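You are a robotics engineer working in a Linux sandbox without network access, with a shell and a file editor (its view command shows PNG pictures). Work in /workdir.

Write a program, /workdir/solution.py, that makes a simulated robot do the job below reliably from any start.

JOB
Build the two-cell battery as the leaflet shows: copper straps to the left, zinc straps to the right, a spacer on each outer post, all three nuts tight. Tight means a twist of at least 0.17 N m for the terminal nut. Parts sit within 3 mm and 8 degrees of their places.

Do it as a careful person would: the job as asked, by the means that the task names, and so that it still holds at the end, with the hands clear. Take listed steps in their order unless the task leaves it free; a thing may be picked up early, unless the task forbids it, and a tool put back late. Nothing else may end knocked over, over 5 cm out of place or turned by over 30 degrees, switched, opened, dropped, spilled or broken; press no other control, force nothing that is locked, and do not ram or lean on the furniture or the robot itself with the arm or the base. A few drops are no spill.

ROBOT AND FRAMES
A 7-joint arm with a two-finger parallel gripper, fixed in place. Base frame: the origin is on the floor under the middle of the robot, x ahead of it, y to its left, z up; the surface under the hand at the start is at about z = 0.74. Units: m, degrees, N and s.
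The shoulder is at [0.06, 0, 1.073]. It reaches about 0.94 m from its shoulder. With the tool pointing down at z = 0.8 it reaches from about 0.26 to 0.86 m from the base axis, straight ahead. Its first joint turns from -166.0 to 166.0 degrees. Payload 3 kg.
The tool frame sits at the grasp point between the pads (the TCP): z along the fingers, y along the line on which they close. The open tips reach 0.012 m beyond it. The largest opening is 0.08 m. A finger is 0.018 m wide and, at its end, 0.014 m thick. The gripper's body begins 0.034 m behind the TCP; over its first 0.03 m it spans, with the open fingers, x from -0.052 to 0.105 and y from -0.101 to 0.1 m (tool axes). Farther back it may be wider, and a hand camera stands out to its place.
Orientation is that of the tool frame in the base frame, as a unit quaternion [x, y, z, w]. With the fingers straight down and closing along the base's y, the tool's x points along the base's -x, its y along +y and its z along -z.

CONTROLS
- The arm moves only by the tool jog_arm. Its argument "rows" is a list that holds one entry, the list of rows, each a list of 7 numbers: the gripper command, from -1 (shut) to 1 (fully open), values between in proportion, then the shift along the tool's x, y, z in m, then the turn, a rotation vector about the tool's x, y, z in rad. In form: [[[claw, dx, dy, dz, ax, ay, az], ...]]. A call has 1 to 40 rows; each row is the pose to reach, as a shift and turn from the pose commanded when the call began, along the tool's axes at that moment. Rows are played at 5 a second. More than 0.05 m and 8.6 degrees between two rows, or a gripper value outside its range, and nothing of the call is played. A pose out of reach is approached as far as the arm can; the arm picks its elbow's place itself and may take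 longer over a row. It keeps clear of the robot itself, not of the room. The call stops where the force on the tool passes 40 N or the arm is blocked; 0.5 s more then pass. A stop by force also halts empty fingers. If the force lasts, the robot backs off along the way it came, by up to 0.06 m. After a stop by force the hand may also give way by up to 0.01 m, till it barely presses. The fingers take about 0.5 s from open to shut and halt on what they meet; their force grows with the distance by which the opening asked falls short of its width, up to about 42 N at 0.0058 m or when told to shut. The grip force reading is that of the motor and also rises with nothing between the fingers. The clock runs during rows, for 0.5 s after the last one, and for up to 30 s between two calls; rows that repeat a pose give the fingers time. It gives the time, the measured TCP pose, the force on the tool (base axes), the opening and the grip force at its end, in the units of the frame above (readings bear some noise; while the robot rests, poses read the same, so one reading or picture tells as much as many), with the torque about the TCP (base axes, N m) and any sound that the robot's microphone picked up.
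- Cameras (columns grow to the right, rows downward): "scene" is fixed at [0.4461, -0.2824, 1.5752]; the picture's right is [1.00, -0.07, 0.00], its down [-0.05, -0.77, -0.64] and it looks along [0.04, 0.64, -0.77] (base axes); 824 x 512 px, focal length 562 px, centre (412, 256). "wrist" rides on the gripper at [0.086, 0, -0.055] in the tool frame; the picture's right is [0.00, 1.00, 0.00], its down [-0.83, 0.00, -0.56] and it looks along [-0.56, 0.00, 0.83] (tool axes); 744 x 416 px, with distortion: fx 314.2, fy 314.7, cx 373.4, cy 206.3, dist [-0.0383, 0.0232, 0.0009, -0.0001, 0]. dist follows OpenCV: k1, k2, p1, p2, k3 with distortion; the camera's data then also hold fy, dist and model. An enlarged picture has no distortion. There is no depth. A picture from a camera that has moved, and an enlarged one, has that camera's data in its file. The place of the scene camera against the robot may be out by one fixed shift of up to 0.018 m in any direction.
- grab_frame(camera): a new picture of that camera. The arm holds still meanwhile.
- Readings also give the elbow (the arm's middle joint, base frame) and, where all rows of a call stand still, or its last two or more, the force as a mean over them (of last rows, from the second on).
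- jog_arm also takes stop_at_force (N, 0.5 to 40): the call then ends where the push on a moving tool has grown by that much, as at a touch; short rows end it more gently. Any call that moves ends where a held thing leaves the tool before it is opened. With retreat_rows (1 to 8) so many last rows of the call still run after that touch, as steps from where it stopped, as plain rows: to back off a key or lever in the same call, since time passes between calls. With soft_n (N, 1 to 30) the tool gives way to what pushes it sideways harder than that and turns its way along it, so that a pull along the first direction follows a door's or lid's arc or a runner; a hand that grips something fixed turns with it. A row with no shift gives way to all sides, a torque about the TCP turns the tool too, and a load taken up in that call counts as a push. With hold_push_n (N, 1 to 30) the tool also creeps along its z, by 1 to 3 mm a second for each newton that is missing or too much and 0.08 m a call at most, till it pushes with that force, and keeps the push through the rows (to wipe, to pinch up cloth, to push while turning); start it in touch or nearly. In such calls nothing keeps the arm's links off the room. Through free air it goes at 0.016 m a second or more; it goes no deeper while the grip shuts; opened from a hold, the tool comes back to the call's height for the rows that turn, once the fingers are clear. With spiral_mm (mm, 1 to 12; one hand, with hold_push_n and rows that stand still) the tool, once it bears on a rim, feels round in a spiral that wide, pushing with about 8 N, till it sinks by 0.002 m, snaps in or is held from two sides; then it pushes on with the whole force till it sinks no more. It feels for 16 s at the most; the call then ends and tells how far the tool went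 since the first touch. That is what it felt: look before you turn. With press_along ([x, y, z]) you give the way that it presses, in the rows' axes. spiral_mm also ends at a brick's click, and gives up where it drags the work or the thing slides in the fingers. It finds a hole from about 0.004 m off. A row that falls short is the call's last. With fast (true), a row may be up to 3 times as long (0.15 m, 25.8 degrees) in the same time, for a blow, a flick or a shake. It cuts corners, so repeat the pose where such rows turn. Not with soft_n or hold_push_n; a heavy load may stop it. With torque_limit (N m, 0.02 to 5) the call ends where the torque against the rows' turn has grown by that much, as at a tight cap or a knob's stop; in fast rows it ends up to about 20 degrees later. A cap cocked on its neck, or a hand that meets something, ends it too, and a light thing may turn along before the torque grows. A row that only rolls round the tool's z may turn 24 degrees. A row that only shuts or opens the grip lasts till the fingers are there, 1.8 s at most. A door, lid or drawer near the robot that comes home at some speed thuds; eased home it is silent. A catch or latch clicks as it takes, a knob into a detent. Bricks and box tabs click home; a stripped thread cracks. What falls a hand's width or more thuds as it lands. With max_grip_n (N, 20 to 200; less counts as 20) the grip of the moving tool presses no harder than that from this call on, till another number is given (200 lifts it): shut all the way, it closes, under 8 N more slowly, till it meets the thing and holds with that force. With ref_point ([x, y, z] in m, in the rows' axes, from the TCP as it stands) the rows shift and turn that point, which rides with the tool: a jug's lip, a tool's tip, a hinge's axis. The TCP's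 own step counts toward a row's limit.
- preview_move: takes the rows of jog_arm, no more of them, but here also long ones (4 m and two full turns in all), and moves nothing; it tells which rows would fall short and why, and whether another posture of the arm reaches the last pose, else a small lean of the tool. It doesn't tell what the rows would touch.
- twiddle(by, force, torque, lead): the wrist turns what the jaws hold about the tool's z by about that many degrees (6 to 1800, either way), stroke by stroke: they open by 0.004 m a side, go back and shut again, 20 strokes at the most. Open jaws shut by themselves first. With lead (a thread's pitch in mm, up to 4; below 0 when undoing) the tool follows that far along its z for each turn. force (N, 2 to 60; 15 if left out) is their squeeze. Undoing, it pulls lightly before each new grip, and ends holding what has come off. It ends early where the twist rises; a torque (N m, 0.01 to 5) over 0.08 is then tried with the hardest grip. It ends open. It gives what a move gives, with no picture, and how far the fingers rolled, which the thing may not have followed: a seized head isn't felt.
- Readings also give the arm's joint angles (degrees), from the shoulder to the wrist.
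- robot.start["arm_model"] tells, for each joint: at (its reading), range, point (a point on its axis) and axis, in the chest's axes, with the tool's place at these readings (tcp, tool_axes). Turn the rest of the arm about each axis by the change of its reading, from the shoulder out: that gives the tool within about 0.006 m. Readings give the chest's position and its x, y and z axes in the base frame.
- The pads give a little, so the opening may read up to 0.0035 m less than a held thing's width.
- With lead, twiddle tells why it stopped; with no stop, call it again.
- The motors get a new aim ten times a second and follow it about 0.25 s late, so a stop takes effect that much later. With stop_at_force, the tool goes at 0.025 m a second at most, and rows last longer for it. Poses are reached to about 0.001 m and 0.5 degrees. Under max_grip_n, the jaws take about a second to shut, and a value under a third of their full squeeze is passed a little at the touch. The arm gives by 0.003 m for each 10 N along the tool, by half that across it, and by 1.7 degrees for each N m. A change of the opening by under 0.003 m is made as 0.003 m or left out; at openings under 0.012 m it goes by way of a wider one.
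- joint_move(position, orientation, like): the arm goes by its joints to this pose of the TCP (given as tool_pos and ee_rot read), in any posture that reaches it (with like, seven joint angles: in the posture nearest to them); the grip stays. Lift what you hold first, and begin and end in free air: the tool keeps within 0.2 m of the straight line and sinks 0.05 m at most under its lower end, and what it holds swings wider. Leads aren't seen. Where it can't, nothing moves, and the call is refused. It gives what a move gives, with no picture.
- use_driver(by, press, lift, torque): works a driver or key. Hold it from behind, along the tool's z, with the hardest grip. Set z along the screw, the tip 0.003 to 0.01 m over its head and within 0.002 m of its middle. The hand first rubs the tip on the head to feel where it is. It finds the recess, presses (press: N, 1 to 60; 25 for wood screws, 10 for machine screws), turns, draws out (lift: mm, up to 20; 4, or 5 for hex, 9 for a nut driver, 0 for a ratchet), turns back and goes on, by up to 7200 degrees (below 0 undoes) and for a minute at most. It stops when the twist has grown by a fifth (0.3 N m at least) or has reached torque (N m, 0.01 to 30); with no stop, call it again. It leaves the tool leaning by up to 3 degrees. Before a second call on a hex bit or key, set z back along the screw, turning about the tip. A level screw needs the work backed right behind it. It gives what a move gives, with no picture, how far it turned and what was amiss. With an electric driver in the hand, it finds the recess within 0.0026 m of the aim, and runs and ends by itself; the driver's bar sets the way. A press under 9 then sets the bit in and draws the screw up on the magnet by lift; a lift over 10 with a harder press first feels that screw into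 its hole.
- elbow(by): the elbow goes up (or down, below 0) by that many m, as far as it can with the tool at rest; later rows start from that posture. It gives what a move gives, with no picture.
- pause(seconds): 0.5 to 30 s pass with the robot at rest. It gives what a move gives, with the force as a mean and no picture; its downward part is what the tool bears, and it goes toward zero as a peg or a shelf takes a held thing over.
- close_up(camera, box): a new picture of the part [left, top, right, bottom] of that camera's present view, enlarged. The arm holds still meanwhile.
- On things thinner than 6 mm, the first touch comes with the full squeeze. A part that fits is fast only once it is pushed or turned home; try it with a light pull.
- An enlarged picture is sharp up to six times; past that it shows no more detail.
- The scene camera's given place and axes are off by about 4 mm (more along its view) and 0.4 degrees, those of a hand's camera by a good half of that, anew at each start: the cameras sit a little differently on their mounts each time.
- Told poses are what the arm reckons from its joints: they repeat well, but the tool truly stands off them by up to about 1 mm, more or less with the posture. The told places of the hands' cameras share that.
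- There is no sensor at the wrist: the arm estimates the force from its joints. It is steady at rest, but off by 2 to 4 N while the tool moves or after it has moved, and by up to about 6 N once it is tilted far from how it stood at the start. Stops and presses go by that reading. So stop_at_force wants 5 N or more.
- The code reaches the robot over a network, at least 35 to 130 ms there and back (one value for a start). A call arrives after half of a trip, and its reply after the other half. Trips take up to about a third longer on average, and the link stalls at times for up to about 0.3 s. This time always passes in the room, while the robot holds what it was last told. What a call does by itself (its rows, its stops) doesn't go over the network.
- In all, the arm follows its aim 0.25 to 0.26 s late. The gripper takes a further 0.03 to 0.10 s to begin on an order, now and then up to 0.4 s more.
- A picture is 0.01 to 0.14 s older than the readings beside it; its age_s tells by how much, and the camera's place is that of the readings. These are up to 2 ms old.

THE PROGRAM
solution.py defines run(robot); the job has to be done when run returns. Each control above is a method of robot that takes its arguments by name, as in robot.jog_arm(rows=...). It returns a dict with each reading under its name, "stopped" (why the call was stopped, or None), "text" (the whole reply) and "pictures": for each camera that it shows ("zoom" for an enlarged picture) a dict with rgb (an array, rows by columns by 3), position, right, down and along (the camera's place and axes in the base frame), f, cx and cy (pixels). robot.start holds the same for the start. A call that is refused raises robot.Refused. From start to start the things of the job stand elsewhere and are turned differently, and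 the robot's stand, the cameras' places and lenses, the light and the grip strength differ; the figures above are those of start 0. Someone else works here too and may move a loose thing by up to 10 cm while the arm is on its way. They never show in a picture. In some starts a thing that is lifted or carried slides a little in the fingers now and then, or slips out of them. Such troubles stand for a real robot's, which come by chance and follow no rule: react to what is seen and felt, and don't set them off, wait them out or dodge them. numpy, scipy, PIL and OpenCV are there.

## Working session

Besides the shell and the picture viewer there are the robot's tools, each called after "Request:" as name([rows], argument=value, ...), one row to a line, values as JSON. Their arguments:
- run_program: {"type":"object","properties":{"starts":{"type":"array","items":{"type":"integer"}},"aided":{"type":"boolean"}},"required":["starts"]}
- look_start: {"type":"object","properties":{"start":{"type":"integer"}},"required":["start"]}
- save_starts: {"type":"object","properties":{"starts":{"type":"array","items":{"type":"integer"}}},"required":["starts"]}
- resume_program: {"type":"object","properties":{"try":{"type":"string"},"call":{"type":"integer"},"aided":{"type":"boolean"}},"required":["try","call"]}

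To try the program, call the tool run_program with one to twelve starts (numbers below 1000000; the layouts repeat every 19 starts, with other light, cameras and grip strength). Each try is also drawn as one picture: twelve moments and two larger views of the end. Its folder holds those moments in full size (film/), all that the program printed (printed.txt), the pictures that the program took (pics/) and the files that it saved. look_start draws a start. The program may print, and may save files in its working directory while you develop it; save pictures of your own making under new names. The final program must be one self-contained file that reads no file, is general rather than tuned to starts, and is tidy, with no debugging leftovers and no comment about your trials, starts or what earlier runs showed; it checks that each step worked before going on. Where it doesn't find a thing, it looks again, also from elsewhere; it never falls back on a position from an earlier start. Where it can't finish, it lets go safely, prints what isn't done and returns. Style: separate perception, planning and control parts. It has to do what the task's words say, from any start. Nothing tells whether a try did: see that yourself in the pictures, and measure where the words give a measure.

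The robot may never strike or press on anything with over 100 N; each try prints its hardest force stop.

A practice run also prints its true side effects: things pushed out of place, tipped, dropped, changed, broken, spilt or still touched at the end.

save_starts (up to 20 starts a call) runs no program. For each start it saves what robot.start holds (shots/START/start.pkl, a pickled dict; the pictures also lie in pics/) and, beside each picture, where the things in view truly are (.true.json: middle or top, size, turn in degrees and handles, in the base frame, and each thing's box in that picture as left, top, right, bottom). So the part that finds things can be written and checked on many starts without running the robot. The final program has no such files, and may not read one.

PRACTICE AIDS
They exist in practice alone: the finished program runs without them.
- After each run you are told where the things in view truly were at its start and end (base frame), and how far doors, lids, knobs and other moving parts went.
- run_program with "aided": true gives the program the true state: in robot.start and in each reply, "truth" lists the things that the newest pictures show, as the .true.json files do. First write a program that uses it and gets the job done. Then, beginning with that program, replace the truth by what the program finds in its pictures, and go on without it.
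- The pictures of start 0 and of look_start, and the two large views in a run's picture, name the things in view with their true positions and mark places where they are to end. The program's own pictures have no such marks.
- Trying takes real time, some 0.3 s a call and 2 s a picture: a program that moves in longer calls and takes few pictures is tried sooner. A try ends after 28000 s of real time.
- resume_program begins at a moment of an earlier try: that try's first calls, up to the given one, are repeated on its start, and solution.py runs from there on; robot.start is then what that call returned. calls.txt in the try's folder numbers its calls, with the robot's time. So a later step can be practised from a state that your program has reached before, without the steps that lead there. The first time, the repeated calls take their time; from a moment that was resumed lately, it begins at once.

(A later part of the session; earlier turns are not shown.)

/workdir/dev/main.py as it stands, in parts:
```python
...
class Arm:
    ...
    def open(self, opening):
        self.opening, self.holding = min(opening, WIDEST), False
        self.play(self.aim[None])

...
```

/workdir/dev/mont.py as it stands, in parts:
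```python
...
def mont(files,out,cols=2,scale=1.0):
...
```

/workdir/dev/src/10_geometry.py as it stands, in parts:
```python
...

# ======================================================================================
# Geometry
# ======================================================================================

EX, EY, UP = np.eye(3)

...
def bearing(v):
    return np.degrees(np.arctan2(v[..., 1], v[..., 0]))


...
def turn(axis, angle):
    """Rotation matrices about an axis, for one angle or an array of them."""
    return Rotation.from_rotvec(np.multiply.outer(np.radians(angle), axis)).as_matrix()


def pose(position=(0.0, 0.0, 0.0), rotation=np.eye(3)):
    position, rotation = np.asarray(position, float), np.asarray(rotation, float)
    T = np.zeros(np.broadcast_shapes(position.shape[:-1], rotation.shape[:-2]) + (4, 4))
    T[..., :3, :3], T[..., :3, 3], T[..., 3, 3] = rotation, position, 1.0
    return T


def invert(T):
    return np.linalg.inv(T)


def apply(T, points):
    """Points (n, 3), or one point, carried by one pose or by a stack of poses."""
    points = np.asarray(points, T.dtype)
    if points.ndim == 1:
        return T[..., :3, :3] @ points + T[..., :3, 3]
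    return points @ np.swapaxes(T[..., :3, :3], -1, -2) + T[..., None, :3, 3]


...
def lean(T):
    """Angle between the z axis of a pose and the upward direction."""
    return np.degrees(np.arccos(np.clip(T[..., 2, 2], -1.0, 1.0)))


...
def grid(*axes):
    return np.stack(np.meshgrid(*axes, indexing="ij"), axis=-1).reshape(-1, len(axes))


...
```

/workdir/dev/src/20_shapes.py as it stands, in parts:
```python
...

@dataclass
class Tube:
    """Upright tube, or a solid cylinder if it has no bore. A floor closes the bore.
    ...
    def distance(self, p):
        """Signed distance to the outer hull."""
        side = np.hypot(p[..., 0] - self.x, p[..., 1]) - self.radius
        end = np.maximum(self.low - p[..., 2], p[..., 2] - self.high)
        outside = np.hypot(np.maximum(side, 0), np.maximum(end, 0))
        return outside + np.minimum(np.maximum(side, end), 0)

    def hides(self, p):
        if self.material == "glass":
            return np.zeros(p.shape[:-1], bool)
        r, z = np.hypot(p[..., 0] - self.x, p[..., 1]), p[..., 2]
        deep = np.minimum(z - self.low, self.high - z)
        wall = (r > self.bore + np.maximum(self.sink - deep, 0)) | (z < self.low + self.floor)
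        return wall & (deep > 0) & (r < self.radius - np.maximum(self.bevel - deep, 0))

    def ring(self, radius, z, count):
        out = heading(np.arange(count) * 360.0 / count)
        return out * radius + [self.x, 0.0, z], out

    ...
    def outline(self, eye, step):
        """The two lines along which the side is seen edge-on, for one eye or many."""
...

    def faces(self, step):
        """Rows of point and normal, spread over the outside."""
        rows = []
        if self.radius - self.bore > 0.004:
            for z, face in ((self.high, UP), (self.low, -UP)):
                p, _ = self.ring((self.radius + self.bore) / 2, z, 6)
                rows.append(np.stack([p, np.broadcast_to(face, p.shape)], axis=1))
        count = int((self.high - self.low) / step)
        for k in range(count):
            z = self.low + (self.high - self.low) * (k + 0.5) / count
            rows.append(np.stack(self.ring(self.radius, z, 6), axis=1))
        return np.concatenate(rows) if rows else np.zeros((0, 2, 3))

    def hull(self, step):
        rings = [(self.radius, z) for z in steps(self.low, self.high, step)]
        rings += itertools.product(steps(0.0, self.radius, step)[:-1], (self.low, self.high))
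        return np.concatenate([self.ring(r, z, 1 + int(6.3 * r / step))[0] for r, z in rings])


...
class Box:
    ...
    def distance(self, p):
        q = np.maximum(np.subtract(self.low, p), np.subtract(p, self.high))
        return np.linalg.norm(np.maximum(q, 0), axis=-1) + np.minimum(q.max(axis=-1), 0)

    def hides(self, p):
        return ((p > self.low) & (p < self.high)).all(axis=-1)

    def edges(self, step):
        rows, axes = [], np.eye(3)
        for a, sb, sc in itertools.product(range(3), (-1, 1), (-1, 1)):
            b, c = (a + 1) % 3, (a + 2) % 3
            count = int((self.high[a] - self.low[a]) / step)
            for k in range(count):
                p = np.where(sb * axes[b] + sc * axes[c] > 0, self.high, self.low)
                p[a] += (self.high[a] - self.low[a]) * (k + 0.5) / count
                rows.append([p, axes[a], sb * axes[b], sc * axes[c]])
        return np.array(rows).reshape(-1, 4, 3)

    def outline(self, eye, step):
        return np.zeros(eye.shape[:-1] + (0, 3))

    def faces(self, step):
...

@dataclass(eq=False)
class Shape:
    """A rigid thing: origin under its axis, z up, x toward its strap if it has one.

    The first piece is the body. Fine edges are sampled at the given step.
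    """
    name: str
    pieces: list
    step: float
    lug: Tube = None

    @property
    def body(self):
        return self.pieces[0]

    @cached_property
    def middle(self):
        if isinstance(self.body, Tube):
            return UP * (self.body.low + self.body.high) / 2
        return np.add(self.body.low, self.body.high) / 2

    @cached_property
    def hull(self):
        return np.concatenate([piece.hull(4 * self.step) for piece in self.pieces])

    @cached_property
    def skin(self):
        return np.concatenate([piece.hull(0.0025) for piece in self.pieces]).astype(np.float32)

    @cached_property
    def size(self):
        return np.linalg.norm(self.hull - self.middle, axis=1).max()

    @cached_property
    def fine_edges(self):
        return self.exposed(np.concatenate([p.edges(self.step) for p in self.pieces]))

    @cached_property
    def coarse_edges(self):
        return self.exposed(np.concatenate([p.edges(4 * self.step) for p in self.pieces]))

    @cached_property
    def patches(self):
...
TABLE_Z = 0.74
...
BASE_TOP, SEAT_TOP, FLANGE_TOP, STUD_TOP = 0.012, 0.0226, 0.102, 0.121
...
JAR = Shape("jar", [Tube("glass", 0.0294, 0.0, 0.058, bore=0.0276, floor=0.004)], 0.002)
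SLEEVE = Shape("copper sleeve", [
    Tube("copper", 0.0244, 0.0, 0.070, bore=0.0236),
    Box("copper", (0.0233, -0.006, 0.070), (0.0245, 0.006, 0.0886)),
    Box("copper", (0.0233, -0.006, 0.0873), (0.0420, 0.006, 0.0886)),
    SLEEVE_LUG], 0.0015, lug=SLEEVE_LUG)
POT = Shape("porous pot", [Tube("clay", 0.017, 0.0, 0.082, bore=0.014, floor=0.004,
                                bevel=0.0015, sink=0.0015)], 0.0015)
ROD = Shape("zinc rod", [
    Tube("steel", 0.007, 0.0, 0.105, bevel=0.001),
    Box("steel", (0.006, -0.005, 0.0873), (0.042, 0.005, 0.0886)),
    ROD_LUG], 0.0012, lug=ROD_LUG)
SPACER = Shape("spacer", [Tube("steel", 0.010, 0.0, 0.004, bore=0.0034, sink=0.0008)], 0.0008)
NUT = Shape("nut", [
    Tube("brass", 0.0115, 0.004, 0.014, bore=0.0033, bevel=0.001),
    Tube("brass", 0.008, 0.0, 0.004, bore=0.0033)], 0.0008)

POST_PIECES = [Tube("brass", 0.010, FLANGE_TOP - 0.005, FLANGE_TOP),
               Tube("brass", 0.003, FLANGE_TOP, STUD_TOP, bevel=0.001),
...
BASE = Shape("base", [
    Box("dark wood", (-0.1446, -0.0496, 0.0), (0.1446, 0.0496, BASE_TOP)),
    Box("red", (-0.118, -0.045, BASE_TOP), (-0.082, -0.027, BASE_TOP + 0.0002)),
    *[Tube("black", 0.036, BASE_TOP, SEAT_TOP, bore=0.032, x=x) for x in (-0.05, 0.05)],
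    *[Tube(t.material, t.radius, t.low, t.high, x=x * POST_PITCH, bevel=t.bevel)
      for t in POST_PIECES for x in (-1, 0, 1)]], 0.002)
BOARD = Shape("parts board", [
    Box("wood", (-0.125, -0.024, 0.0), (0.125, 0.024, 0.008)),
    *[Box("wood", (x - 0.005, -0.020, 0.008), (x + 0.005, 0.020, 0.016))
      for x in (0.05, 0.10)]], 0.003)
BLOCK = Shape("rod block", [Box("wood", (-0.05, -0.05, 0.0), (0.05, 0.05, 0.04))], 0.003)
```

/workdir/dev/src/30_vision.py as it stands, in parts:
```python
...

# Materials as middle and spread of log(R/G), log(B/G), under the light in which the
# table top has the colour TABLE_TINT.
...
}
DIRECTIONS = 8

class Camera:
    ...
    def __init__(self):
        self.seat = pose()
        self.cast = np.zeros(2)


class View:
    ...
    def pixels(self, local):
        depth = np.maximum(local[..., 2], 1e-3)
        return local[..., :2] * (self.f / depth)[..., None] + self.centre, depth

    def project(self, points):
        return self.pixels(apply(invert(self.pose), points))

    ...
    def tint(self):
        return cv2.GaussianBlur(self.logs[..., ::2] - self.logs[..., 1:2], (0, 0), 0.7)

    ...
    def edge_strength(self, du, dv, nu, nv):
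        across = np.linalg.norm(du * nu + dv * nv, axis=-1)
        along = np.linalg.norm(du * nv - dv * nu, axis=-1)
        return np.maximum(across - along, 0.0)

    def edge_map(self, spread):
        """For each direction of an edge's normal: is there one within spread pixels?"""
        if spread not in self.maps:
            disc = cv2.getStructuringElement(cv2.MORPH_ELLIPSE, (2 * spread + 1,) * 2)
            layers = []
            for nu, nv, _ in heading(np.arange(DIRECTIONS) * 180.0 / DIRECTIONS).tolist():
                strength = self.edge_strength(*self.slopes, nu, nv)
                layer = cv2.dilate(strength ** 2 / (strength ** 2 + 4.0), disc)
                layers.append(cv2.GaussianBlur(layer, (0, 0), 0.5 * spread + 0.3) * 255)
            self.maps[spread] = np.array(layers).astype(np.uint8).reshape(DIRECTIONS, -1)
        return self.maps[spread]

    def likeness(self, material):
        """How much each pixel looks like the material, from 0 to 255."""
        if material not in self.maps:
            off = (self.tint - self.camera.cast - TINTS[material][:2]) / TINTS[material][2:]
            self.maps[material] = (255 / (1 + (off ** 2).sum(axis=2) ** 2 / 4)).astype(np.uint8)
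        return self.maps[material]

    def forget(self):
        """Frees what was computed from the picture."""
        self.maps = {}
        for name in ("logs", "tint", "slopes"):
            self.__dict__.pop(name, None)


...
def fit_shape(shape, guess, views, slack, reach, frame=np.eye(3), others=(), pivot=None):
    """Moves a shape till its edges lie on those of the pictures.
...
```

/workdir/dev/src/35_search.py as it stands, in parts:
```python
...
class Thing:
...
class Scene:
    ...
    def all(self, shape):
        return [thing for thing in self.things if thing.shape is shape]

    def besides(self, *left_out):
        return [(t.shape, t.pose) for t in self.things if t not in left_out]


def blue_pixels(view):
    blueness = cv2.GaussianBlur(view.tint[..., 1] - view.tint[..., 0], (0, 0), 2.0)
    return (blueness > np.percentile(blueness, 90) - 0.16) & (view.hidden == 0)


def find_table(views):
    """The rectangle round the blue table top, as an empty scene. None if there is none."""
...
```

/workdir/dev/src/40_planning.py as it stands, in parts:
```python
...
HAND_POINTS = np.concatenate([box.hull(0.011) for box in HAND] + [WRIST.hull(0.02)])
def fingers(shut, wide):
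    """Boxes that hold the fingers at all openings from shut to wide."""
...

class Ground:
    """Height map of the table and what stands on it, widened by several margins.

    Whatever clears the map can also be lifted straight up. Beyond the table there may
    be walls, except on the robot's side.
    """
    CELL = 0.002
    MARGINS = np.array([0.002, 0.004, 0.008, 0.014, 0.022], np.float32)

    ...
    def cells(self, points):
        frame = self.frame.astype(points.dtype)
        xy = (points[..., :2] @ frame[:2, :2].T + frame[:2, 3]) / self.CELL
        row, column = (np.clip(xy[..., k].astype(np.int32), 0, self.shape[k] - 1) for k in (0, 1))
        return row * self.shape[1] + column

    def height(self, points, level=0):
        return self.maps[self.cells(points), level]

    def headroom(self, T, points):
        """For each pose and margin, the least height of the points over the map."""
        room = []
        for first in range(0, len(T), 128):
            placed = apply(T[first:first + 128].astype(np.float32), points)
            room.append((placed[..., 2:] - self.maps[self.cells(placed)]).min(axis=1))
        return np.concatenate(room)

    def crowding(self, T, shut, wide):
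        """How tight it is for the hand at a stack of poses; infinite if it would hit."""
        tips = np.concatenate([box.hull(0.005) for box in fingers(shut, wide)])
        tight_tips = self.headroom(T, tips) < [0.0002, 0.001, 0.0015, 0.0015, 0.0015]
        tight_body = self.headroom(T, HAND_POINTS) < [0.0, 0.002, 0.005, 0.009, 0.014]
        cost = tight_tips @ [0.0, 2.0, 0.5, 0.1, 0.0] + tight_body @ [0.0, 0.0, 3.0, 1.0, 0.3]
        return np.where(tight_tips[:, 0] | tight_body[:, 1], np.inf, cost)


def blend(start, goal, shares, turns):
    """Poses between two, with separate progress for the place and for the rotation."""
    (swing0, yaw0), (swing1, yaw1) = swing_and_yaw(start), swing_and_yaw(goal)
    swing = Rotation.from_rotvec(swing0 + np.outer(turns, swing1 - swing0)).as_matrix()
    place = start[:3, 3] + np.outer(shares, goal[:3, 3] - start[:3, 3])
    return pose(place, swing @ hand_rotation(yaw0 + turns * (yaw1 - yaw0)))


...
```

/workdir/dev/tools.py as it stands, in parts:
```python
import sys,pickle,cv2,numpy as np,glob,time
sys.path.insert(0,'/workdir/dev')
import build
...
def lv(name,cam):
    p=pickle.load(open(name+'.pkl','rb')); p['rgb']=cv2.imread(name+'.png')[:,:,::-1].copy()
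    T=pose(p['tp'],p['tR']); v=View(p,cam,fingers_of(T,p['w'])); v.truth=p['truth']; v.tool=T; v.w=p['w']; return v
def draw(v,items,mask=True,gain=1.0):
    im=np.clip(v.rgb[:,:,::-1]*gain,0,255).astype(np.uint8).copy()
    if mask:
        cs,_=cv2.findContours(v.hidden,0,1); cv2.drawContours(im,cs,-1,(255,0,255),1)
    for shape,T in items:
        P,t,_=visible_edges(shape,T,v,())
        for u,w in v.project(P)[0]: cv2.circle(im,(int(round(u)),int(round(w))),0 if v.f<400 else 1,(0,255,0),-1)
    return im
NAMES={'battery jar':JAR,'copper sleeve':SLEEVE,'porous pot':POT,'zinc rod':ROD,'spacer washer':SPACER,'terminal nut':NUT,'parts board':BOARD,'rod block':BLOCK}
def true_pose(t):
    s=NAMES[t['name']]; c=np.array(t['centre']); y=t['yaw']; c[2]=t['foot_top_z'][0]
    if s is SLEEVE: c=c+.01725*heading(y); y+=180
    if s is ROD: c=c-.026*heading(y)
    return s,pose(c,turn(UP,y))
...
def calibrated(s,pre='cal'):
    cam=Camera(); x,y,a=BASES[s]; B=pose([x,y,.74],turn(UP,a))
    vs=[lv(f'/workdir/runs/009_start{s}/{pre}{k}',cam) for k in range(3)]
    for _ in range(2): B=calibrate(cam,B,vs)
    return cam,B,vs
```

View /tmp/a.png

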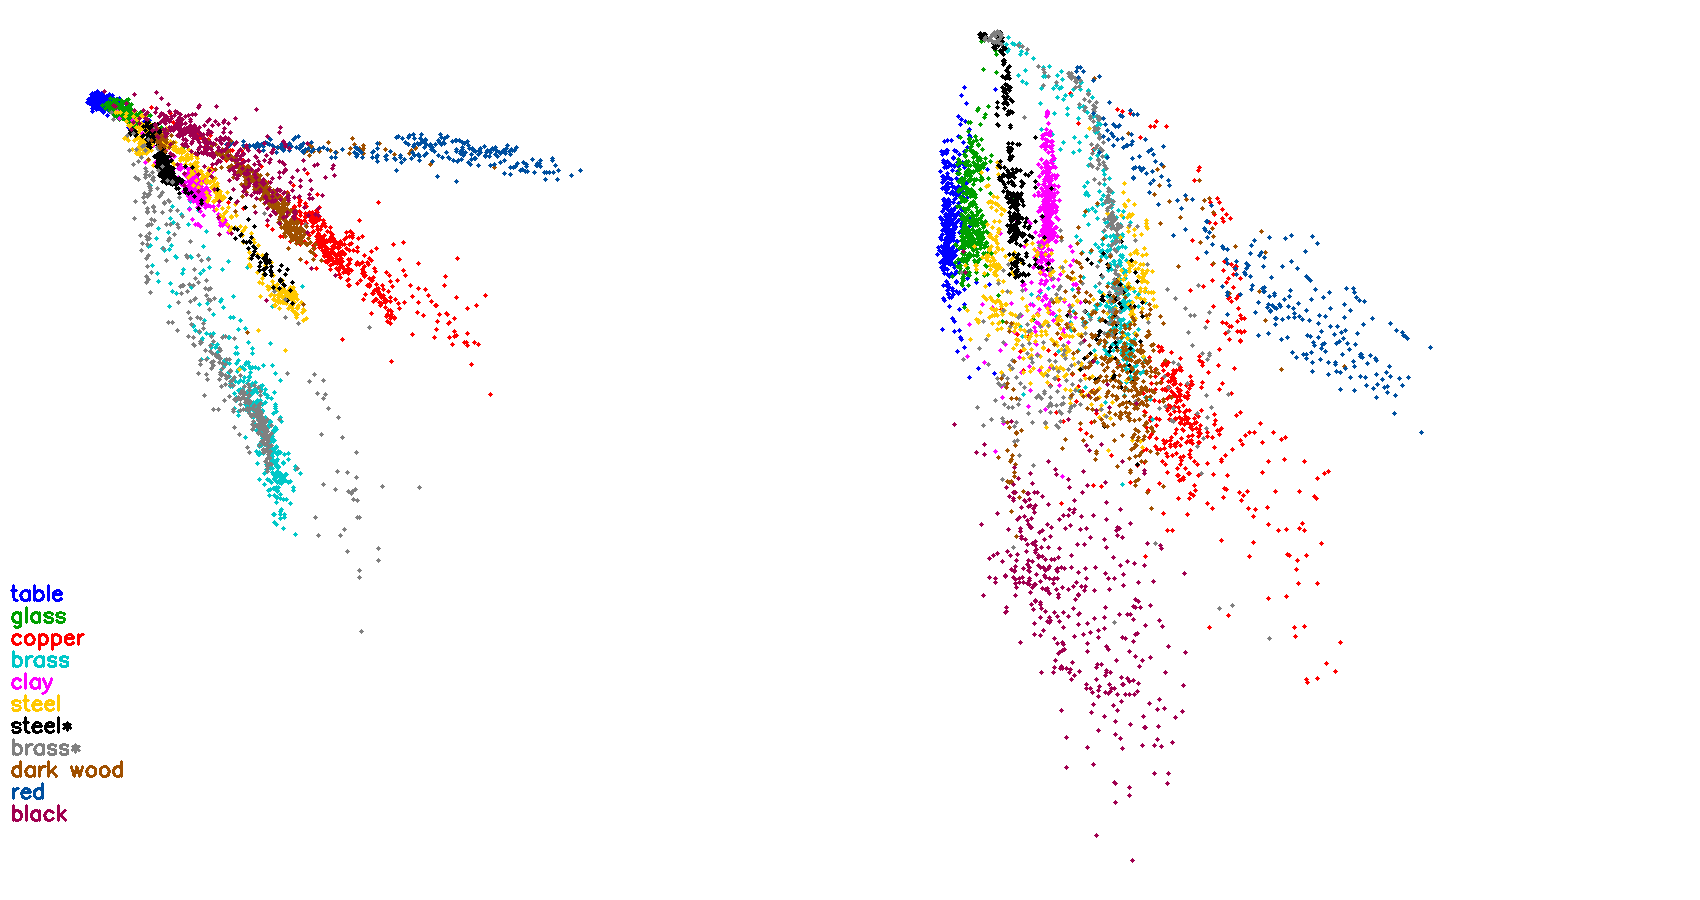

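```bash
cd /workdir; python - <<'E'
import re
p='dev/src/20_shapes.py'; s=open(p).read()
a=s.index('    def faces(self, step):\n        """Rows'); b=s.index('    def hull(self, step):\n        rings')
s=s[:a]+'''    def core(self, step):
        """A few points inside the wall."""
        levels = np.clip(round((self.high - self.low) / step), 1, 5)
        heights = self.low + (self.high - self.low) * (np.arange(levels) + 0.5) / levels
        return np.concatenate([self.ring((self.radius + self.bore) / 2, z, 5)[0] for z in heights])

'''+s[b:]
a=s.index('    def faces(self, step):\n        size'); b=s.index('    def hull(self, step):\n        p = grid')
s=s[:a]+'''    def core(self, step):
        size = np.subtract(self.high, self.low)
        counts = np.clip(np.round(size / step), 1, 4)
        return self.low + size * grid(*[(np.arange(n) + 0.5) / n for n in counts])

'''+s[b:]
a=s.index('    @cached_property\n    def patches'); b=s.index('    def hides(self, p):\n        return np.any')
s=s[:a]+'''    @cached_property
    def cores(self):
        """For each material, points that lie within it."""
        materials = dict.fromkeys(piece.material for piece in self.pieces)
        return {m: np.concatenate([p.core(12 * self.step) for p in self.pieces if p.material == m])
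                for m in materials}

    @cached_property
    def trunk(self):
        """The shape without its strap."""
        return Shape(self.name, self.pieces[:1], self.step) if self.lug else self

    @property
    def round(self):
        return isinstance(self.body, Tube) and not self.lug

    def exposed(self, edges):
        return edges[~self.hides(edges[:, 0] + 2e-4 * (edges[:, 2] + edges[:, 3]))]

'''+s[b:]
s=s.replace('''BLOCK = Shape("rod block", [Box("wood", (-0.05, -0.05, 0.0), (0.05, 0.05, 0.04))], 0.003)
''','''BLOCK = Shape("rod block", [Box("wood", (-0.05, -0.05, 0.0), (0.05, 0.05, 0.04))], 0.003)
BLOCK_HOLES = np.array([(-0.025, -0.026, 0.005), (-0.025, 0.026, 0.005)])
LEAFLET = Shape("leaflet", [Box("paper", (0.0, -0.21, 0.0), (0.001, 0.21, 0.326))], 0.005)
LEAFLET_LEAN = 35.6
''')
open(p,'w').write(s)

p='dev/src/30_vision.py'; s=open(p).read()
a=s.index('# Materials as middle'); b=s.index('DIRECTIONS = 8')
s=s[:a]+'''# A tint is log(R/G), log(B/G), counted from that of the table top. The tints of a material
# lie within some width of a line between two ends.
TINTS = {
    "brass": ((0.20, -0.50), (0.42, -1.05), 0.10),
    "copper": ((0.50, -0.33), (0.90, -0.70), 0.08),
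    "clay": ((0.20, -0.20), (0.24, -0.26), 0.045),
    "steel": ((0.09, -0.09), (0.16, -0.18), 0.05),
    "paper": ((0.11, -0.11), (0.16, -0.16), 0.05),
    "wood": ((0.33, -0.38), (0.46, -0.54), 0.06),
    "dark wood": ((0.28, -0.15), (0.45, -0.32), 0.06),
    "red": ((0.55, -0.12), (1.10, -0.17), 0.09),
}
'''+s[b:]
a=s.index('        if material not in self.maps:'); b=s.index('    def forget')
s=s[:a]+'''        if material not in self.maps:
            first, last, width = map(np.float32, TINTS[material])
            line, off = last - first, self.tint - self.camera.cast - first
            off -= np.clip(off @ line / (line @ line), 0, 1)[..., None] * line
            far = (off[..., 0] ** 2 + off[..., 1] ** 2) / width ** 2
            self.maps[material] = (255 / (1 + far ** 2)).astype(np.uint8)
        return self.maps[material]

'''+s[b:]
s=s.replace("self.cast = np.zeros(2)","self.cast = np.zeros(2, np.float32)")
s=s.replace('''    @cached_property
    def logs(self):''','''    @property
    def logs(self):''')
s=s.replace('''        return cv2.GaussianBlur(self.logs[..., ::2] - self.logs[..., 1:2], (0, 0), 0.7)''','''        logs = self.logs
        return cv2.GaussianBlur(logs[..., ::2] - logs[..., 1:2], (0, 0), 0.7)''')
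a=s.index('    def forget'); b=s.index('@dataclass\nclass Fit')
s=s[:a].rstrip()+'\n\n\n'+s[b:]
s=s.replace('''                layer = cv2.dilate(strength ** 2 / (strength ** 2 + 4.0), disc)
                layers.append(cv2.GaussianBlur(layer, (0, 0), 0.5 * spread + 0.3) * 255)
            self.maps[spread] = np.array(layers).astype(np.uint8).reshape(DIRECTIONS, -1)
''','''                layer = cv2.dilate(strength ** 2 / (strength ** 2 + 4.0), disc)
                layers.append(cv2.GaussianBlur(layer, (0, 0), 0.5 * spread + 0.3))
            layers = np.maximum(np.array(layers) - 0.5 * np.mean(layers, axis=0), 0.0)
            self.maps[spread] = (255 * layers).astype(np.uint8).reshape(DIRECTIONS, -1)
''')
s=s.replace('''        across = np.linalg.norm(du * nu + dv * nv, axis=-1)
        along = np.linalg.norm(du * nv - dv * nu, axis=-1)
        return np.maximum(across - along, 0.0)''','''        across, along = du * nu + dv * nv, du * nv - dv * nu
        across, along = (np.sqrt(np.einsum("...c,...c", g, g)) for g in (across, along))
        return np.maximum(across - along, 0.0)''')
open(p,'w').write(s)

p='dev/src/40_planning.py'; s=open(p).read()
a=s.index('class Ground:'); b=s.index('    def crowding'); c=s.index('def blend')
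ground=s[a:b].rstrip()+'\n\n\n'
crowd='''def crowding(T, ground, shut, wide):
    """How tight it is for the hand at a stack of poses; infinite if it would hit."""
    tips = np.concatenate([box.hull(0.005) for box in fingers(shut, wide)])
    tight_tips = ground.headroom(T, tips) < [0.0002, 0.001, 0.0015, 0.0015, 0.0015]
    tight_body = ground.headroom(T, HAND_POINTS) < [0.0, 0.002, 0.005, 0.009, 0.014]
    cost = tight_tips @ [0.0, 2.0, 0.5, 0.1, 0.0] + tight_body @ [0.0, 0.0, 3.0, 1.0, 0.3]
    return np.where(tight_tips[:, 0] | tight_body[:, 1], np.inf, cost)


'''
open(p,'w').write(s[:a]+crowd+s[c:])
p='dev/src/35_search.py'; s=open(p).read()
a=s.index('@dataclass(eq=False)'); b=s.index('def blue_pixels')
open('dev/src/25_scene.py','w').write('''# ======================================================================================
# What is known of the scene
# ======================================================================================

'''+s[a:b]+ground)
s=s[:a]+s[b:]
s=s.replace('90) - 0.16','90) - 0.11')
s+='''def in_pieces(function, poses, size=2000):
    return np.concatenate([function(poses[k:k + size]) for k in range(0, len(poses), size)])


def colour_match(shape, poses, views):
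    """For a stack of poses: how much the views show the shape's materials there."""
    total, weight = np.zeros(len(poses)), np.zeros(len(poses))
    for view in views:
        relative = (invert(view.pose) @ poses).astype(np.float32)
        for material, points in shape.cores.items():
            if material in TINTS:
                index, shown = view.cells(view.pixels(apply(relative, points))[0])
                total += (view.likeness(material).ravel()[index] * shown).mean(axis=1)
                weight += shown.mean(axis=1)
    return total / 255 / (weight + 0.3)


def edge_match(shape, poses, views, tolerance, most=60):
    """For a stack of poses: how well the views show the shape's edges near there."""
    edges = shape.coarse_edges[::1 + len(shape.coarse_edges) // most].astype(np.float32)
    total, weight = np.zeros(len(poses)), np.zeros(len(poses))
    for view in views:
        uv, depth = view.project(apply(poses, shape.middle))
        margin = view.f * shape.size / depth
        near = (np.abs(uv - view.centre) < view.centre.max() + margin[:, None]).all(axis=1)
        if not near.any():
            continue
        relative = (invert(view.pose) @ poses[near]).astype(np.float32)
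        eye = -np.einsum("nji,nj->ni", relative[:, :3, :3], relative[:, :3, 3])
        facing = np.any([eye @ edges[:, k].T > (edges[:, k] * edges[:, 0]).sum(axis=1)
                         for k in (2, 3)], axis=0)
        sides = shape.body.outline(eye, 6 * shape.step).astype(np.float32)
        points = np.concatenate([apply(relative, edges[:, 0]), apply(relative, sides)], axis=1)
        tangents = np.concatenate([edges[:, 1], np.tile(np.float32(UP), (sides.shape[1], 1))])
        t = tangents @ np.swapaxes(relative[:, :3, :3], 1, 2)
        du, dv = (t[..., k] * points[..., 2] - t[..., 2] * points[..., k] for k in (0, 1))
        direction = np.rint(np.arctan2(du, -dv) * (DIRECTIONS / np.pi)).astype(int) % DIRECTIONS
        index, shown = view.cells(view.pixels(points)[0])
        facing = np.hstack([facing, np.ones(sides.shape[:2], bool)])
        spread = tolerance * view.f / np.median(depth[near])
        found = view.edge_map(2 if spread < 3.2 else 5)[direction, index]
        count = np.maximum(facing.sum(axis=1), 1)
        total[near] += (found * (shown & facing)).sum(axis=1) / count
        weight[near] += (shown & facing).sum(axis=1) / count
    return total / 255 / (weight + 0.5)


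def clashes(shape, poses, scene):
    """Which poses would put the shape's body inside a thing that is already known."""
    core = shape.cores[shape.body.material]
    inside = np.zeros((len(poses), len(core)), bool)
    for other, place in scene.besides():
        near = np.linalg.norm(apply(poses, shape.middle) - apply(place, other.middle),
                              axis=1) < shape.size + other.size
        nests = getattr(other.body, "bore", 0.0) > getattr(shape.body, "radius", 1.0)
        if near.any() and not nests:
            inside[near] |= other.distance(apply(invert(place) @ poses[near], core)) < 0.0005
    return inside.mean(axis=1) > 0.45


def distinct(shape, poses, scores, count, apart):
    """Indices of the best poses that differ from one another by some distance."""
    marks = [shape.middle, 2 * shape.middle] + ([] if shape.round else [shape.size * EX])
    marks, chosen, scores = apply(poses, np.array(marks)), [], scores.copy()
    while len(chosen) < count and scores.max() > 0:
        chosen.append(scores.argmax())
        scores[np.linalg.norm(marks - marks[chosen[-1]], axis=2).max(axis=1) < apart] = 0
    return chosen


def resting_poses(shape, tilt, places, views, ground, tolerance):
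    """Poses of the shape, leaning by tilt, at those places where its colour shows."""
    turns = np.arange(0.0, 360.0, np.degrees(min(1.6 * tolerance / shape.size, 0.8)))
    rotations = turn(UP, [0.0] if shape.round and tilt % 180 == 0 else turns) @ turn(EY, tilt)
    hull = (shape.hull - shape.middle) @ rotations[0].T
    floor = ground.height(places) if shape in PARTS else np.full(len(places), TABLE_Z)
    if shape.name == ROD.name and tilt == 0:
        floor = np.full(len(places), TABLE_Z + BLOCK_HOLES[0, 2])
    middles = np.column_stack([places[:, :2], floor - hull[:, 2].min()])[floor < STUD_TOP + TABLE_Z]
    material = shape.body.material
    if material in TINTS:
        total, seen = np.zeros(len(middles)), np.full(len(middles), 0.3)
        for view in views:
            uv, depth = view.project(middles)
            index, shown = view.cells(uv)
            if shown.any():
                blur = 1 + int(np.ptp(shape.trunk.hull, axis=0)[:2].max() * 0.6 * view.f
                               / np.median(depth[shown]))
                total += cv2.blur(view.likeness(material), (blur, blur)).ravel()[index] * shown
                seen += shown
        best = np.argsort(-total / seen)[:max(60000 // len(rotations), 500)]
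        middles = middles[best[(total / seen)[best] > 20]]
    poses = pose(middles[:, None] - rotations @ shape.middle, rotations)
    return poses.reshape(-1, 4, 4)


def guesses(shape, tilts, places, views, scene, ground, tolerance, count):
    """The most likely rough poses of a shape."""
    trunk, coloured = shape.trunk, shape.body.material in TINTS
    poses = np.concatenate([resting_poses(trunk, tilt, places, views, ground, tolerance)
                            for tilt in tilts])
    if not len(poses):
        return []
    first = in_pieces(lambda T: colour_match(trunk, T, views) if coloured
                      else edge_match(trunk, T, views, tolerance, most=24), poses)
    poses = poses[np.argsort(-first)[:12000]]
    poses = poses[~clashes(trunk, poses, scene)][:4000]
    for form, kept in ((trunk, 3 * count), (shape, count)):
        if not len(poses):
            return []
        scores = in_pieces(lambda T: edge_match(form, T, views, tolerance, most=120) * (
            0.3 + colour_match(form, T, views)), poses)
        poses = poses[distinct(form, poses, scores, kept, 0.5 * form.size)]
        if form is shape:
            return poses[:count]
        poses = (poses[:, None] @ pose(rotation=turn(UP, np.arange(0, 360, 6)))).reshape(-1, 4, 4)


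'''
open(p,'w').write(s)
p='dev/src/20_shapes.py'; s=open(p).read()
s=s.replace('POST_PIECES = [','PARTS = (JAR, SLEEVE, POT, ROD, SPACER, NUT)\n\nPOST_PIECES = [',1)
s=s.replace('''        return np.array(rows).reshape(-1, 4, 3)''','''        return np.array(rows).reshape(-1, 4, 3)''')
open(p,'w').write(s)
p='dev/src/10_geometry.py'; s=open(p).read()
open(p,'w').write(s)
E
sed -i 's/floor = ground.height(places) if shape in PARTS else/floor = ground.height(places) if isinstance(shape.body, Tube) else/' dev/src/35_search.py
cat > /tmp/t10.py <<'E'
import sys; sys.path.insert(0,'/workdir/dev')
from tools import *
for s in map(int,sys.argv[1:]):
    cam,B,vs=calibrated(s); over=lv(f'runs/009_start{s}/over',cam)
    cam.cast=np.median(over.tint[blue_pixels(over)],axis=0)
    sv=[lv(f'runs/009_start{s}/sv{k}',cam) for k in range(6)]
    sc=find_table([over]); views=sv+vs
    truth={(t['name'],tuple(t['centre'])):t for v in views for t in v.truth}
    for sh,n,tilts,tol in ((BASE,1,[0],.008),(LEAFLET,1,[LEAFLET_LEAN],.01),(BLOCK,1,[0],.006),(BOARD,1,[0],.006),(SLEEVE,2,[0],.003),(POT,2,[0],.003),(ROD,2,[0],.003),(NUT,3,[0,90],.003),(SPACER,2,[0],.003),(JAR,2,[0],.003)):
        t0=time.time(); g=Ground(sc); t1=time.time()
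        places=apply(sc.table,grid(np.arange(0,sc.table_size[0],1.4*tol),np.arange(-.5*sc.table_size[1],.5*sc.table_size[1],1.4*tol),[0]))
        use=[over]+sv if sh in(BASE,LEAFLET) else views
        P=guesses(sh,tilts,places,use,sc,g,tol,n+3); t2=time.time()
        print(s,sh.name,'%.2f %.2f'%(t1-t0,t2-t1))
        res=[]
        for T in P:
            r=fit_shape(sh,T,use,[tol,tol,.001,.3,.3,4],3*tol,others=sc.besides())
            tp=[true_pose(t)[1] for t in truth.values() if NAMES.get(t['name']) is sh]+([B] if sh is BASE else [])
            e=min([np.linalg.norm(apply(x,sh.middle)-apply(r.pose,sh.middle)) for x in tp],default=0)
            print('    ',r.pose[:3,3],round(lean(r.pose)),round(bearing(r.pose[:3,0])),'edge %.2f col %.2f | q %.2f seen %.1f col %.2f err %.1f'%(edge_match(sh,T[None],use,tol)[0],colour_match(sh,T[None],use)[0],r.quality,r.seen,colour_match(sh,r.pose[None],use)[0],e*1e3))
            res.append(r)
        print('   fit %.2f'%(time.time()-t2))
        for r in sorted(res,key=lambda r:-r.quality):
            if len(sc.all(sh))<n and not clashes(sh,r.pose[None],sc)[0]: sc.things.append(Thing(sh,r.pose))
    mont([draw(v,sc.besides()) for v in [over]+sv[::2]],f'/tmp/a{s}.png',2,1)
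E
python /tmp/t10.py 9
```

```text
9 base 0.02 1.95
     [0.5642 0.3805 0.7398] 0 -45 edge 0.52 col 0.81 | q 0.75 seen 5.8 col 0.60 err 1.1
     [0.5642 0.3805 0.7398] 0 135 edge 0.51 col 0.47 | q 0.73 seen 5.8 col 0.52 err 1.1
     [0.5863 0.4167 0.74  ] 1 -21 edge 0.32 col 0.60 | q 0.26 seen 5.4 col 0.64 err 43.1
     [0.6352 0.3101 0.7397] 0 135 edge 0.40 col 0.43 | q 0.47 seen 5.3 col 0.45 err 99.0
   fit 5.36
9 leaflet 0.03 0.53
     [0.7867 0.4448 0.7428] 36 42 edge 0.39 col 0.68 | q 0.53 seen 1.4 col 0.30 err 0.0
     [0.8929 0.5167 0.7405] 36 -142 edge 0.33 col 0.68 | q 0.50 seen 1.1 col 0.68 err 0.0
     [0.9055 0.4827 0.7409] 36 -102 edge 0.35 col 0.68 | q 0.34 seen 1.6 col 0.63 err 0.0
     [0.8635 0.6155 0.7405] 36 165 edge 0.30 col 0.69 | q 0.32 seen 1.4 col 0.56 err 0.0
   fit 0.24
9 rod block 0.03 0.73
     [0.797  0.2744 0.7403] 0 136 edge 0.58 col 0.78 | q 0.80 seen 5.4 col 0.79 err 0.5
     [0.797  0.2744 0.7403] 0 -134 edge 0.57 col 0.78 | q 0.80 seen 5.4 col 0.79 err 0.5
     [0.797  0.2744 0.7403] 0 -44 edge 0.58 col 0.78 | q 0.80 seen 5.4 col 0.79 err 0.5
     [0.797  0.2744 0.7403] 0 46 edge 0.58 col 0.77 | q 0.80 seen 5.4 col 0.79 err 0.5
   fit 0.64
9 parts board 0.03 0.49
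     [0.5146 0.2301 0.7404] 1 -42 edge 0.57 col 0.69 | q 0.73 seen 6.8 col 0.52 err 1.1
     [0.5148 0.2299 0.7406] 1 138 edge 0.48 col 0.72 | q 0.64 seen 7.1 col 0.61 err 1.5
     [0.4643 0.2761 0.741 ] 1 -42 edge 0.42 col 0.62 | q 0.44 seen 7.2 col 0.66 err 67.1
     [0.5667 0.1827 0.7408] 1 -42 edge 0.47 col 0.52 | q 0.49 seen 6.1 col 0.44 err 71.5
   fit 1.59
9 copper sleeve 0.02 0.76
     [0.5955 0.4605 0.7399] 1 122 edge 0.56 col 0.66 | q 0.74 seen 5.8 col 0.66 err 0.5
     [0.3136 0.6009 0.7402] 1 123 edge 0.56 col 0.58 | q 0.75 seen 3.9 col 0.56 err 0.6
     [0.314  0.5995 0.7417] 1 149 edge 0.48 col 0.33 | q 0.59 seen 3.8 col 0.32 err 1.8
     [0.314  0.5998 0.7411] 1 178 edge 0.46 col 0.33 | q 0.58 seen 3.8 col 0.32 err 1.2
     [0.5956 0.4605 0.7398] 1 -6 edge 0.45 col 0.33 | q 0.53 seen 5.8 col 0.32 err 0.5
   fit 2.06
9 porous pot 0.03 0.46
     [0.6524 0.3934 0.742 ] 1 0 edge 0.62 col 0.73 | q 0.81 seen 6.2 col 0.81 err 2.0
     [0.6404 0.2276 0.7428] 0 0 edge 0.59 col 0.76 | q 0.79 seen 5.5 col 0.80 err 2.9
     [0.8773 0.724  0.7401] 0 0 edge 0.27 col 0.39 | q 0.61 seen 0.4 col 0.31 err 399.0
     [0.8406 0.6917 0.74  ] 0 0 edge 0.26 col 0.34 | q 0.43 seen 0.6 col 0.28 err 351.8
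     [0.6298 0.3809 0.7506] 1 0 edge 0.23 col 0.45 | q 0.17 seen 6.9 col 0.38 err 28.2
   fit 1.33
9 zinc rod 0.02 0.51
     [0.8203 0.4039 0.7465] 0 -22 edge 0.32 col 0.70 | q 0.36 seen 1.5 col 0.59 err 96.4
     [0.9278 0.3047 0.7449] 0 111 edge 0.36 col 0.51 | q 0.32 seen 1.8 col 0.49 err 130.4
     [0.7377 0.5127 0.7437] 0 73 edge 0.29 col 0.65 | q 0.30 seen 2.9 col 0.63 err 210.9
     [0.819  0.4045 0.7471] 0 -157 edge 0.32 col 0.50 | q 0.35 seen 1.9 col 0.48 err 96.6
     [0.6776 0.6301 0.7429] 0 -19 edge 0.27 col 0.56 | q 0.27 seen 1.9 col 0.59 err 341.6
   fit 0.69
9 nut 0.02 0.40
     [0.4172 0.2364 0.7409] 0 0 edge 0.54 col 0.81 | q 0.78 seen 4.6 col 0.81 err 1.1
     [0.4755 0.2658 0.7484] 0 0 edge 0.54 col 0.80 | q 0.76 seen 6.3 col 0.80 err 0.6
     [0.4567 0.3317 0.7525] 90 -139 edge 0.49 col 0.73 | q 0.62 seen 6.7 col 0.75 err 8.6
     [0.4654 0.3298 0.7532] 90 93 edge 0.45 col 0.77 | q 0.40 seen 6.6 col 0.76 err 9.6
     [0.481  0.2604 0.7578] 90 -48 edge 0.44 col 0.80 | q 0.38 seen 6.5 col 0.82 err 1.3
     [0.4752 0.2571 0.7578] 90 86 edge 0.43 col 0.81 | q 0.39 seen 6.6 col 0.83 err 1.0
   fit 2.94
9 spacer 0.03 0.23
     [0.5517 0.1963 0.7568] 0 0 edge 0.55 col 0.88 | q 0.78 seen 6.5 col 0.93 err 1.3
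     [0.5886 0.1626 0.7565] 0 0 edge 0.53 col 0.90 | q 0.80 seen 5.9 col 0.90 err 0.9
     [0.6041 0.2894 0.7499] 0 0 edge 0.47 col 0.74 | q 0.61 seen 6.4 col 0.79 err 106.8
     [0.6058 0.2874 0.7495] 0 0 edge 0.46 col 0.71 | q 0.59 seen 6.0 col 0.81 err 105.9
     [0.5886 0.1626 0.7565] 0 0 edge 0.50 col 0.59 | q 0.80 seen 5.9 col 0.90 err 0.9
   fit 1.08
9 jar 0.03 0.84
     [0.5022 0.5525 0.7403] 0 0 edge 0.55 col 0.00 | q 0.72 seen 6.8 col 0.00 err 0.8
     [0.1979 0.486  0.7416] 0 0 edge 0.50 col 0.00 | q 0.74 seen 2.6 col 0.00 err 1.9
     [0.8649 0.3472 0.739 ] 0 0 edge 0.36 col 0.00 | q 0.41 seen 2.4 col 0.00 err 416.3
     [0.8867 0.3214 0.7384] 0 0 edge 0.36 col 0.00 | q 0.35 seen 2.5 col 0.00 err 448.2
     [0.8129 0.4429 0.7637] 0 0 edge 0.35 col 0.00 | q 0.34 seen 3.4 col 0.00 err 329.8
   fit 0.81
```

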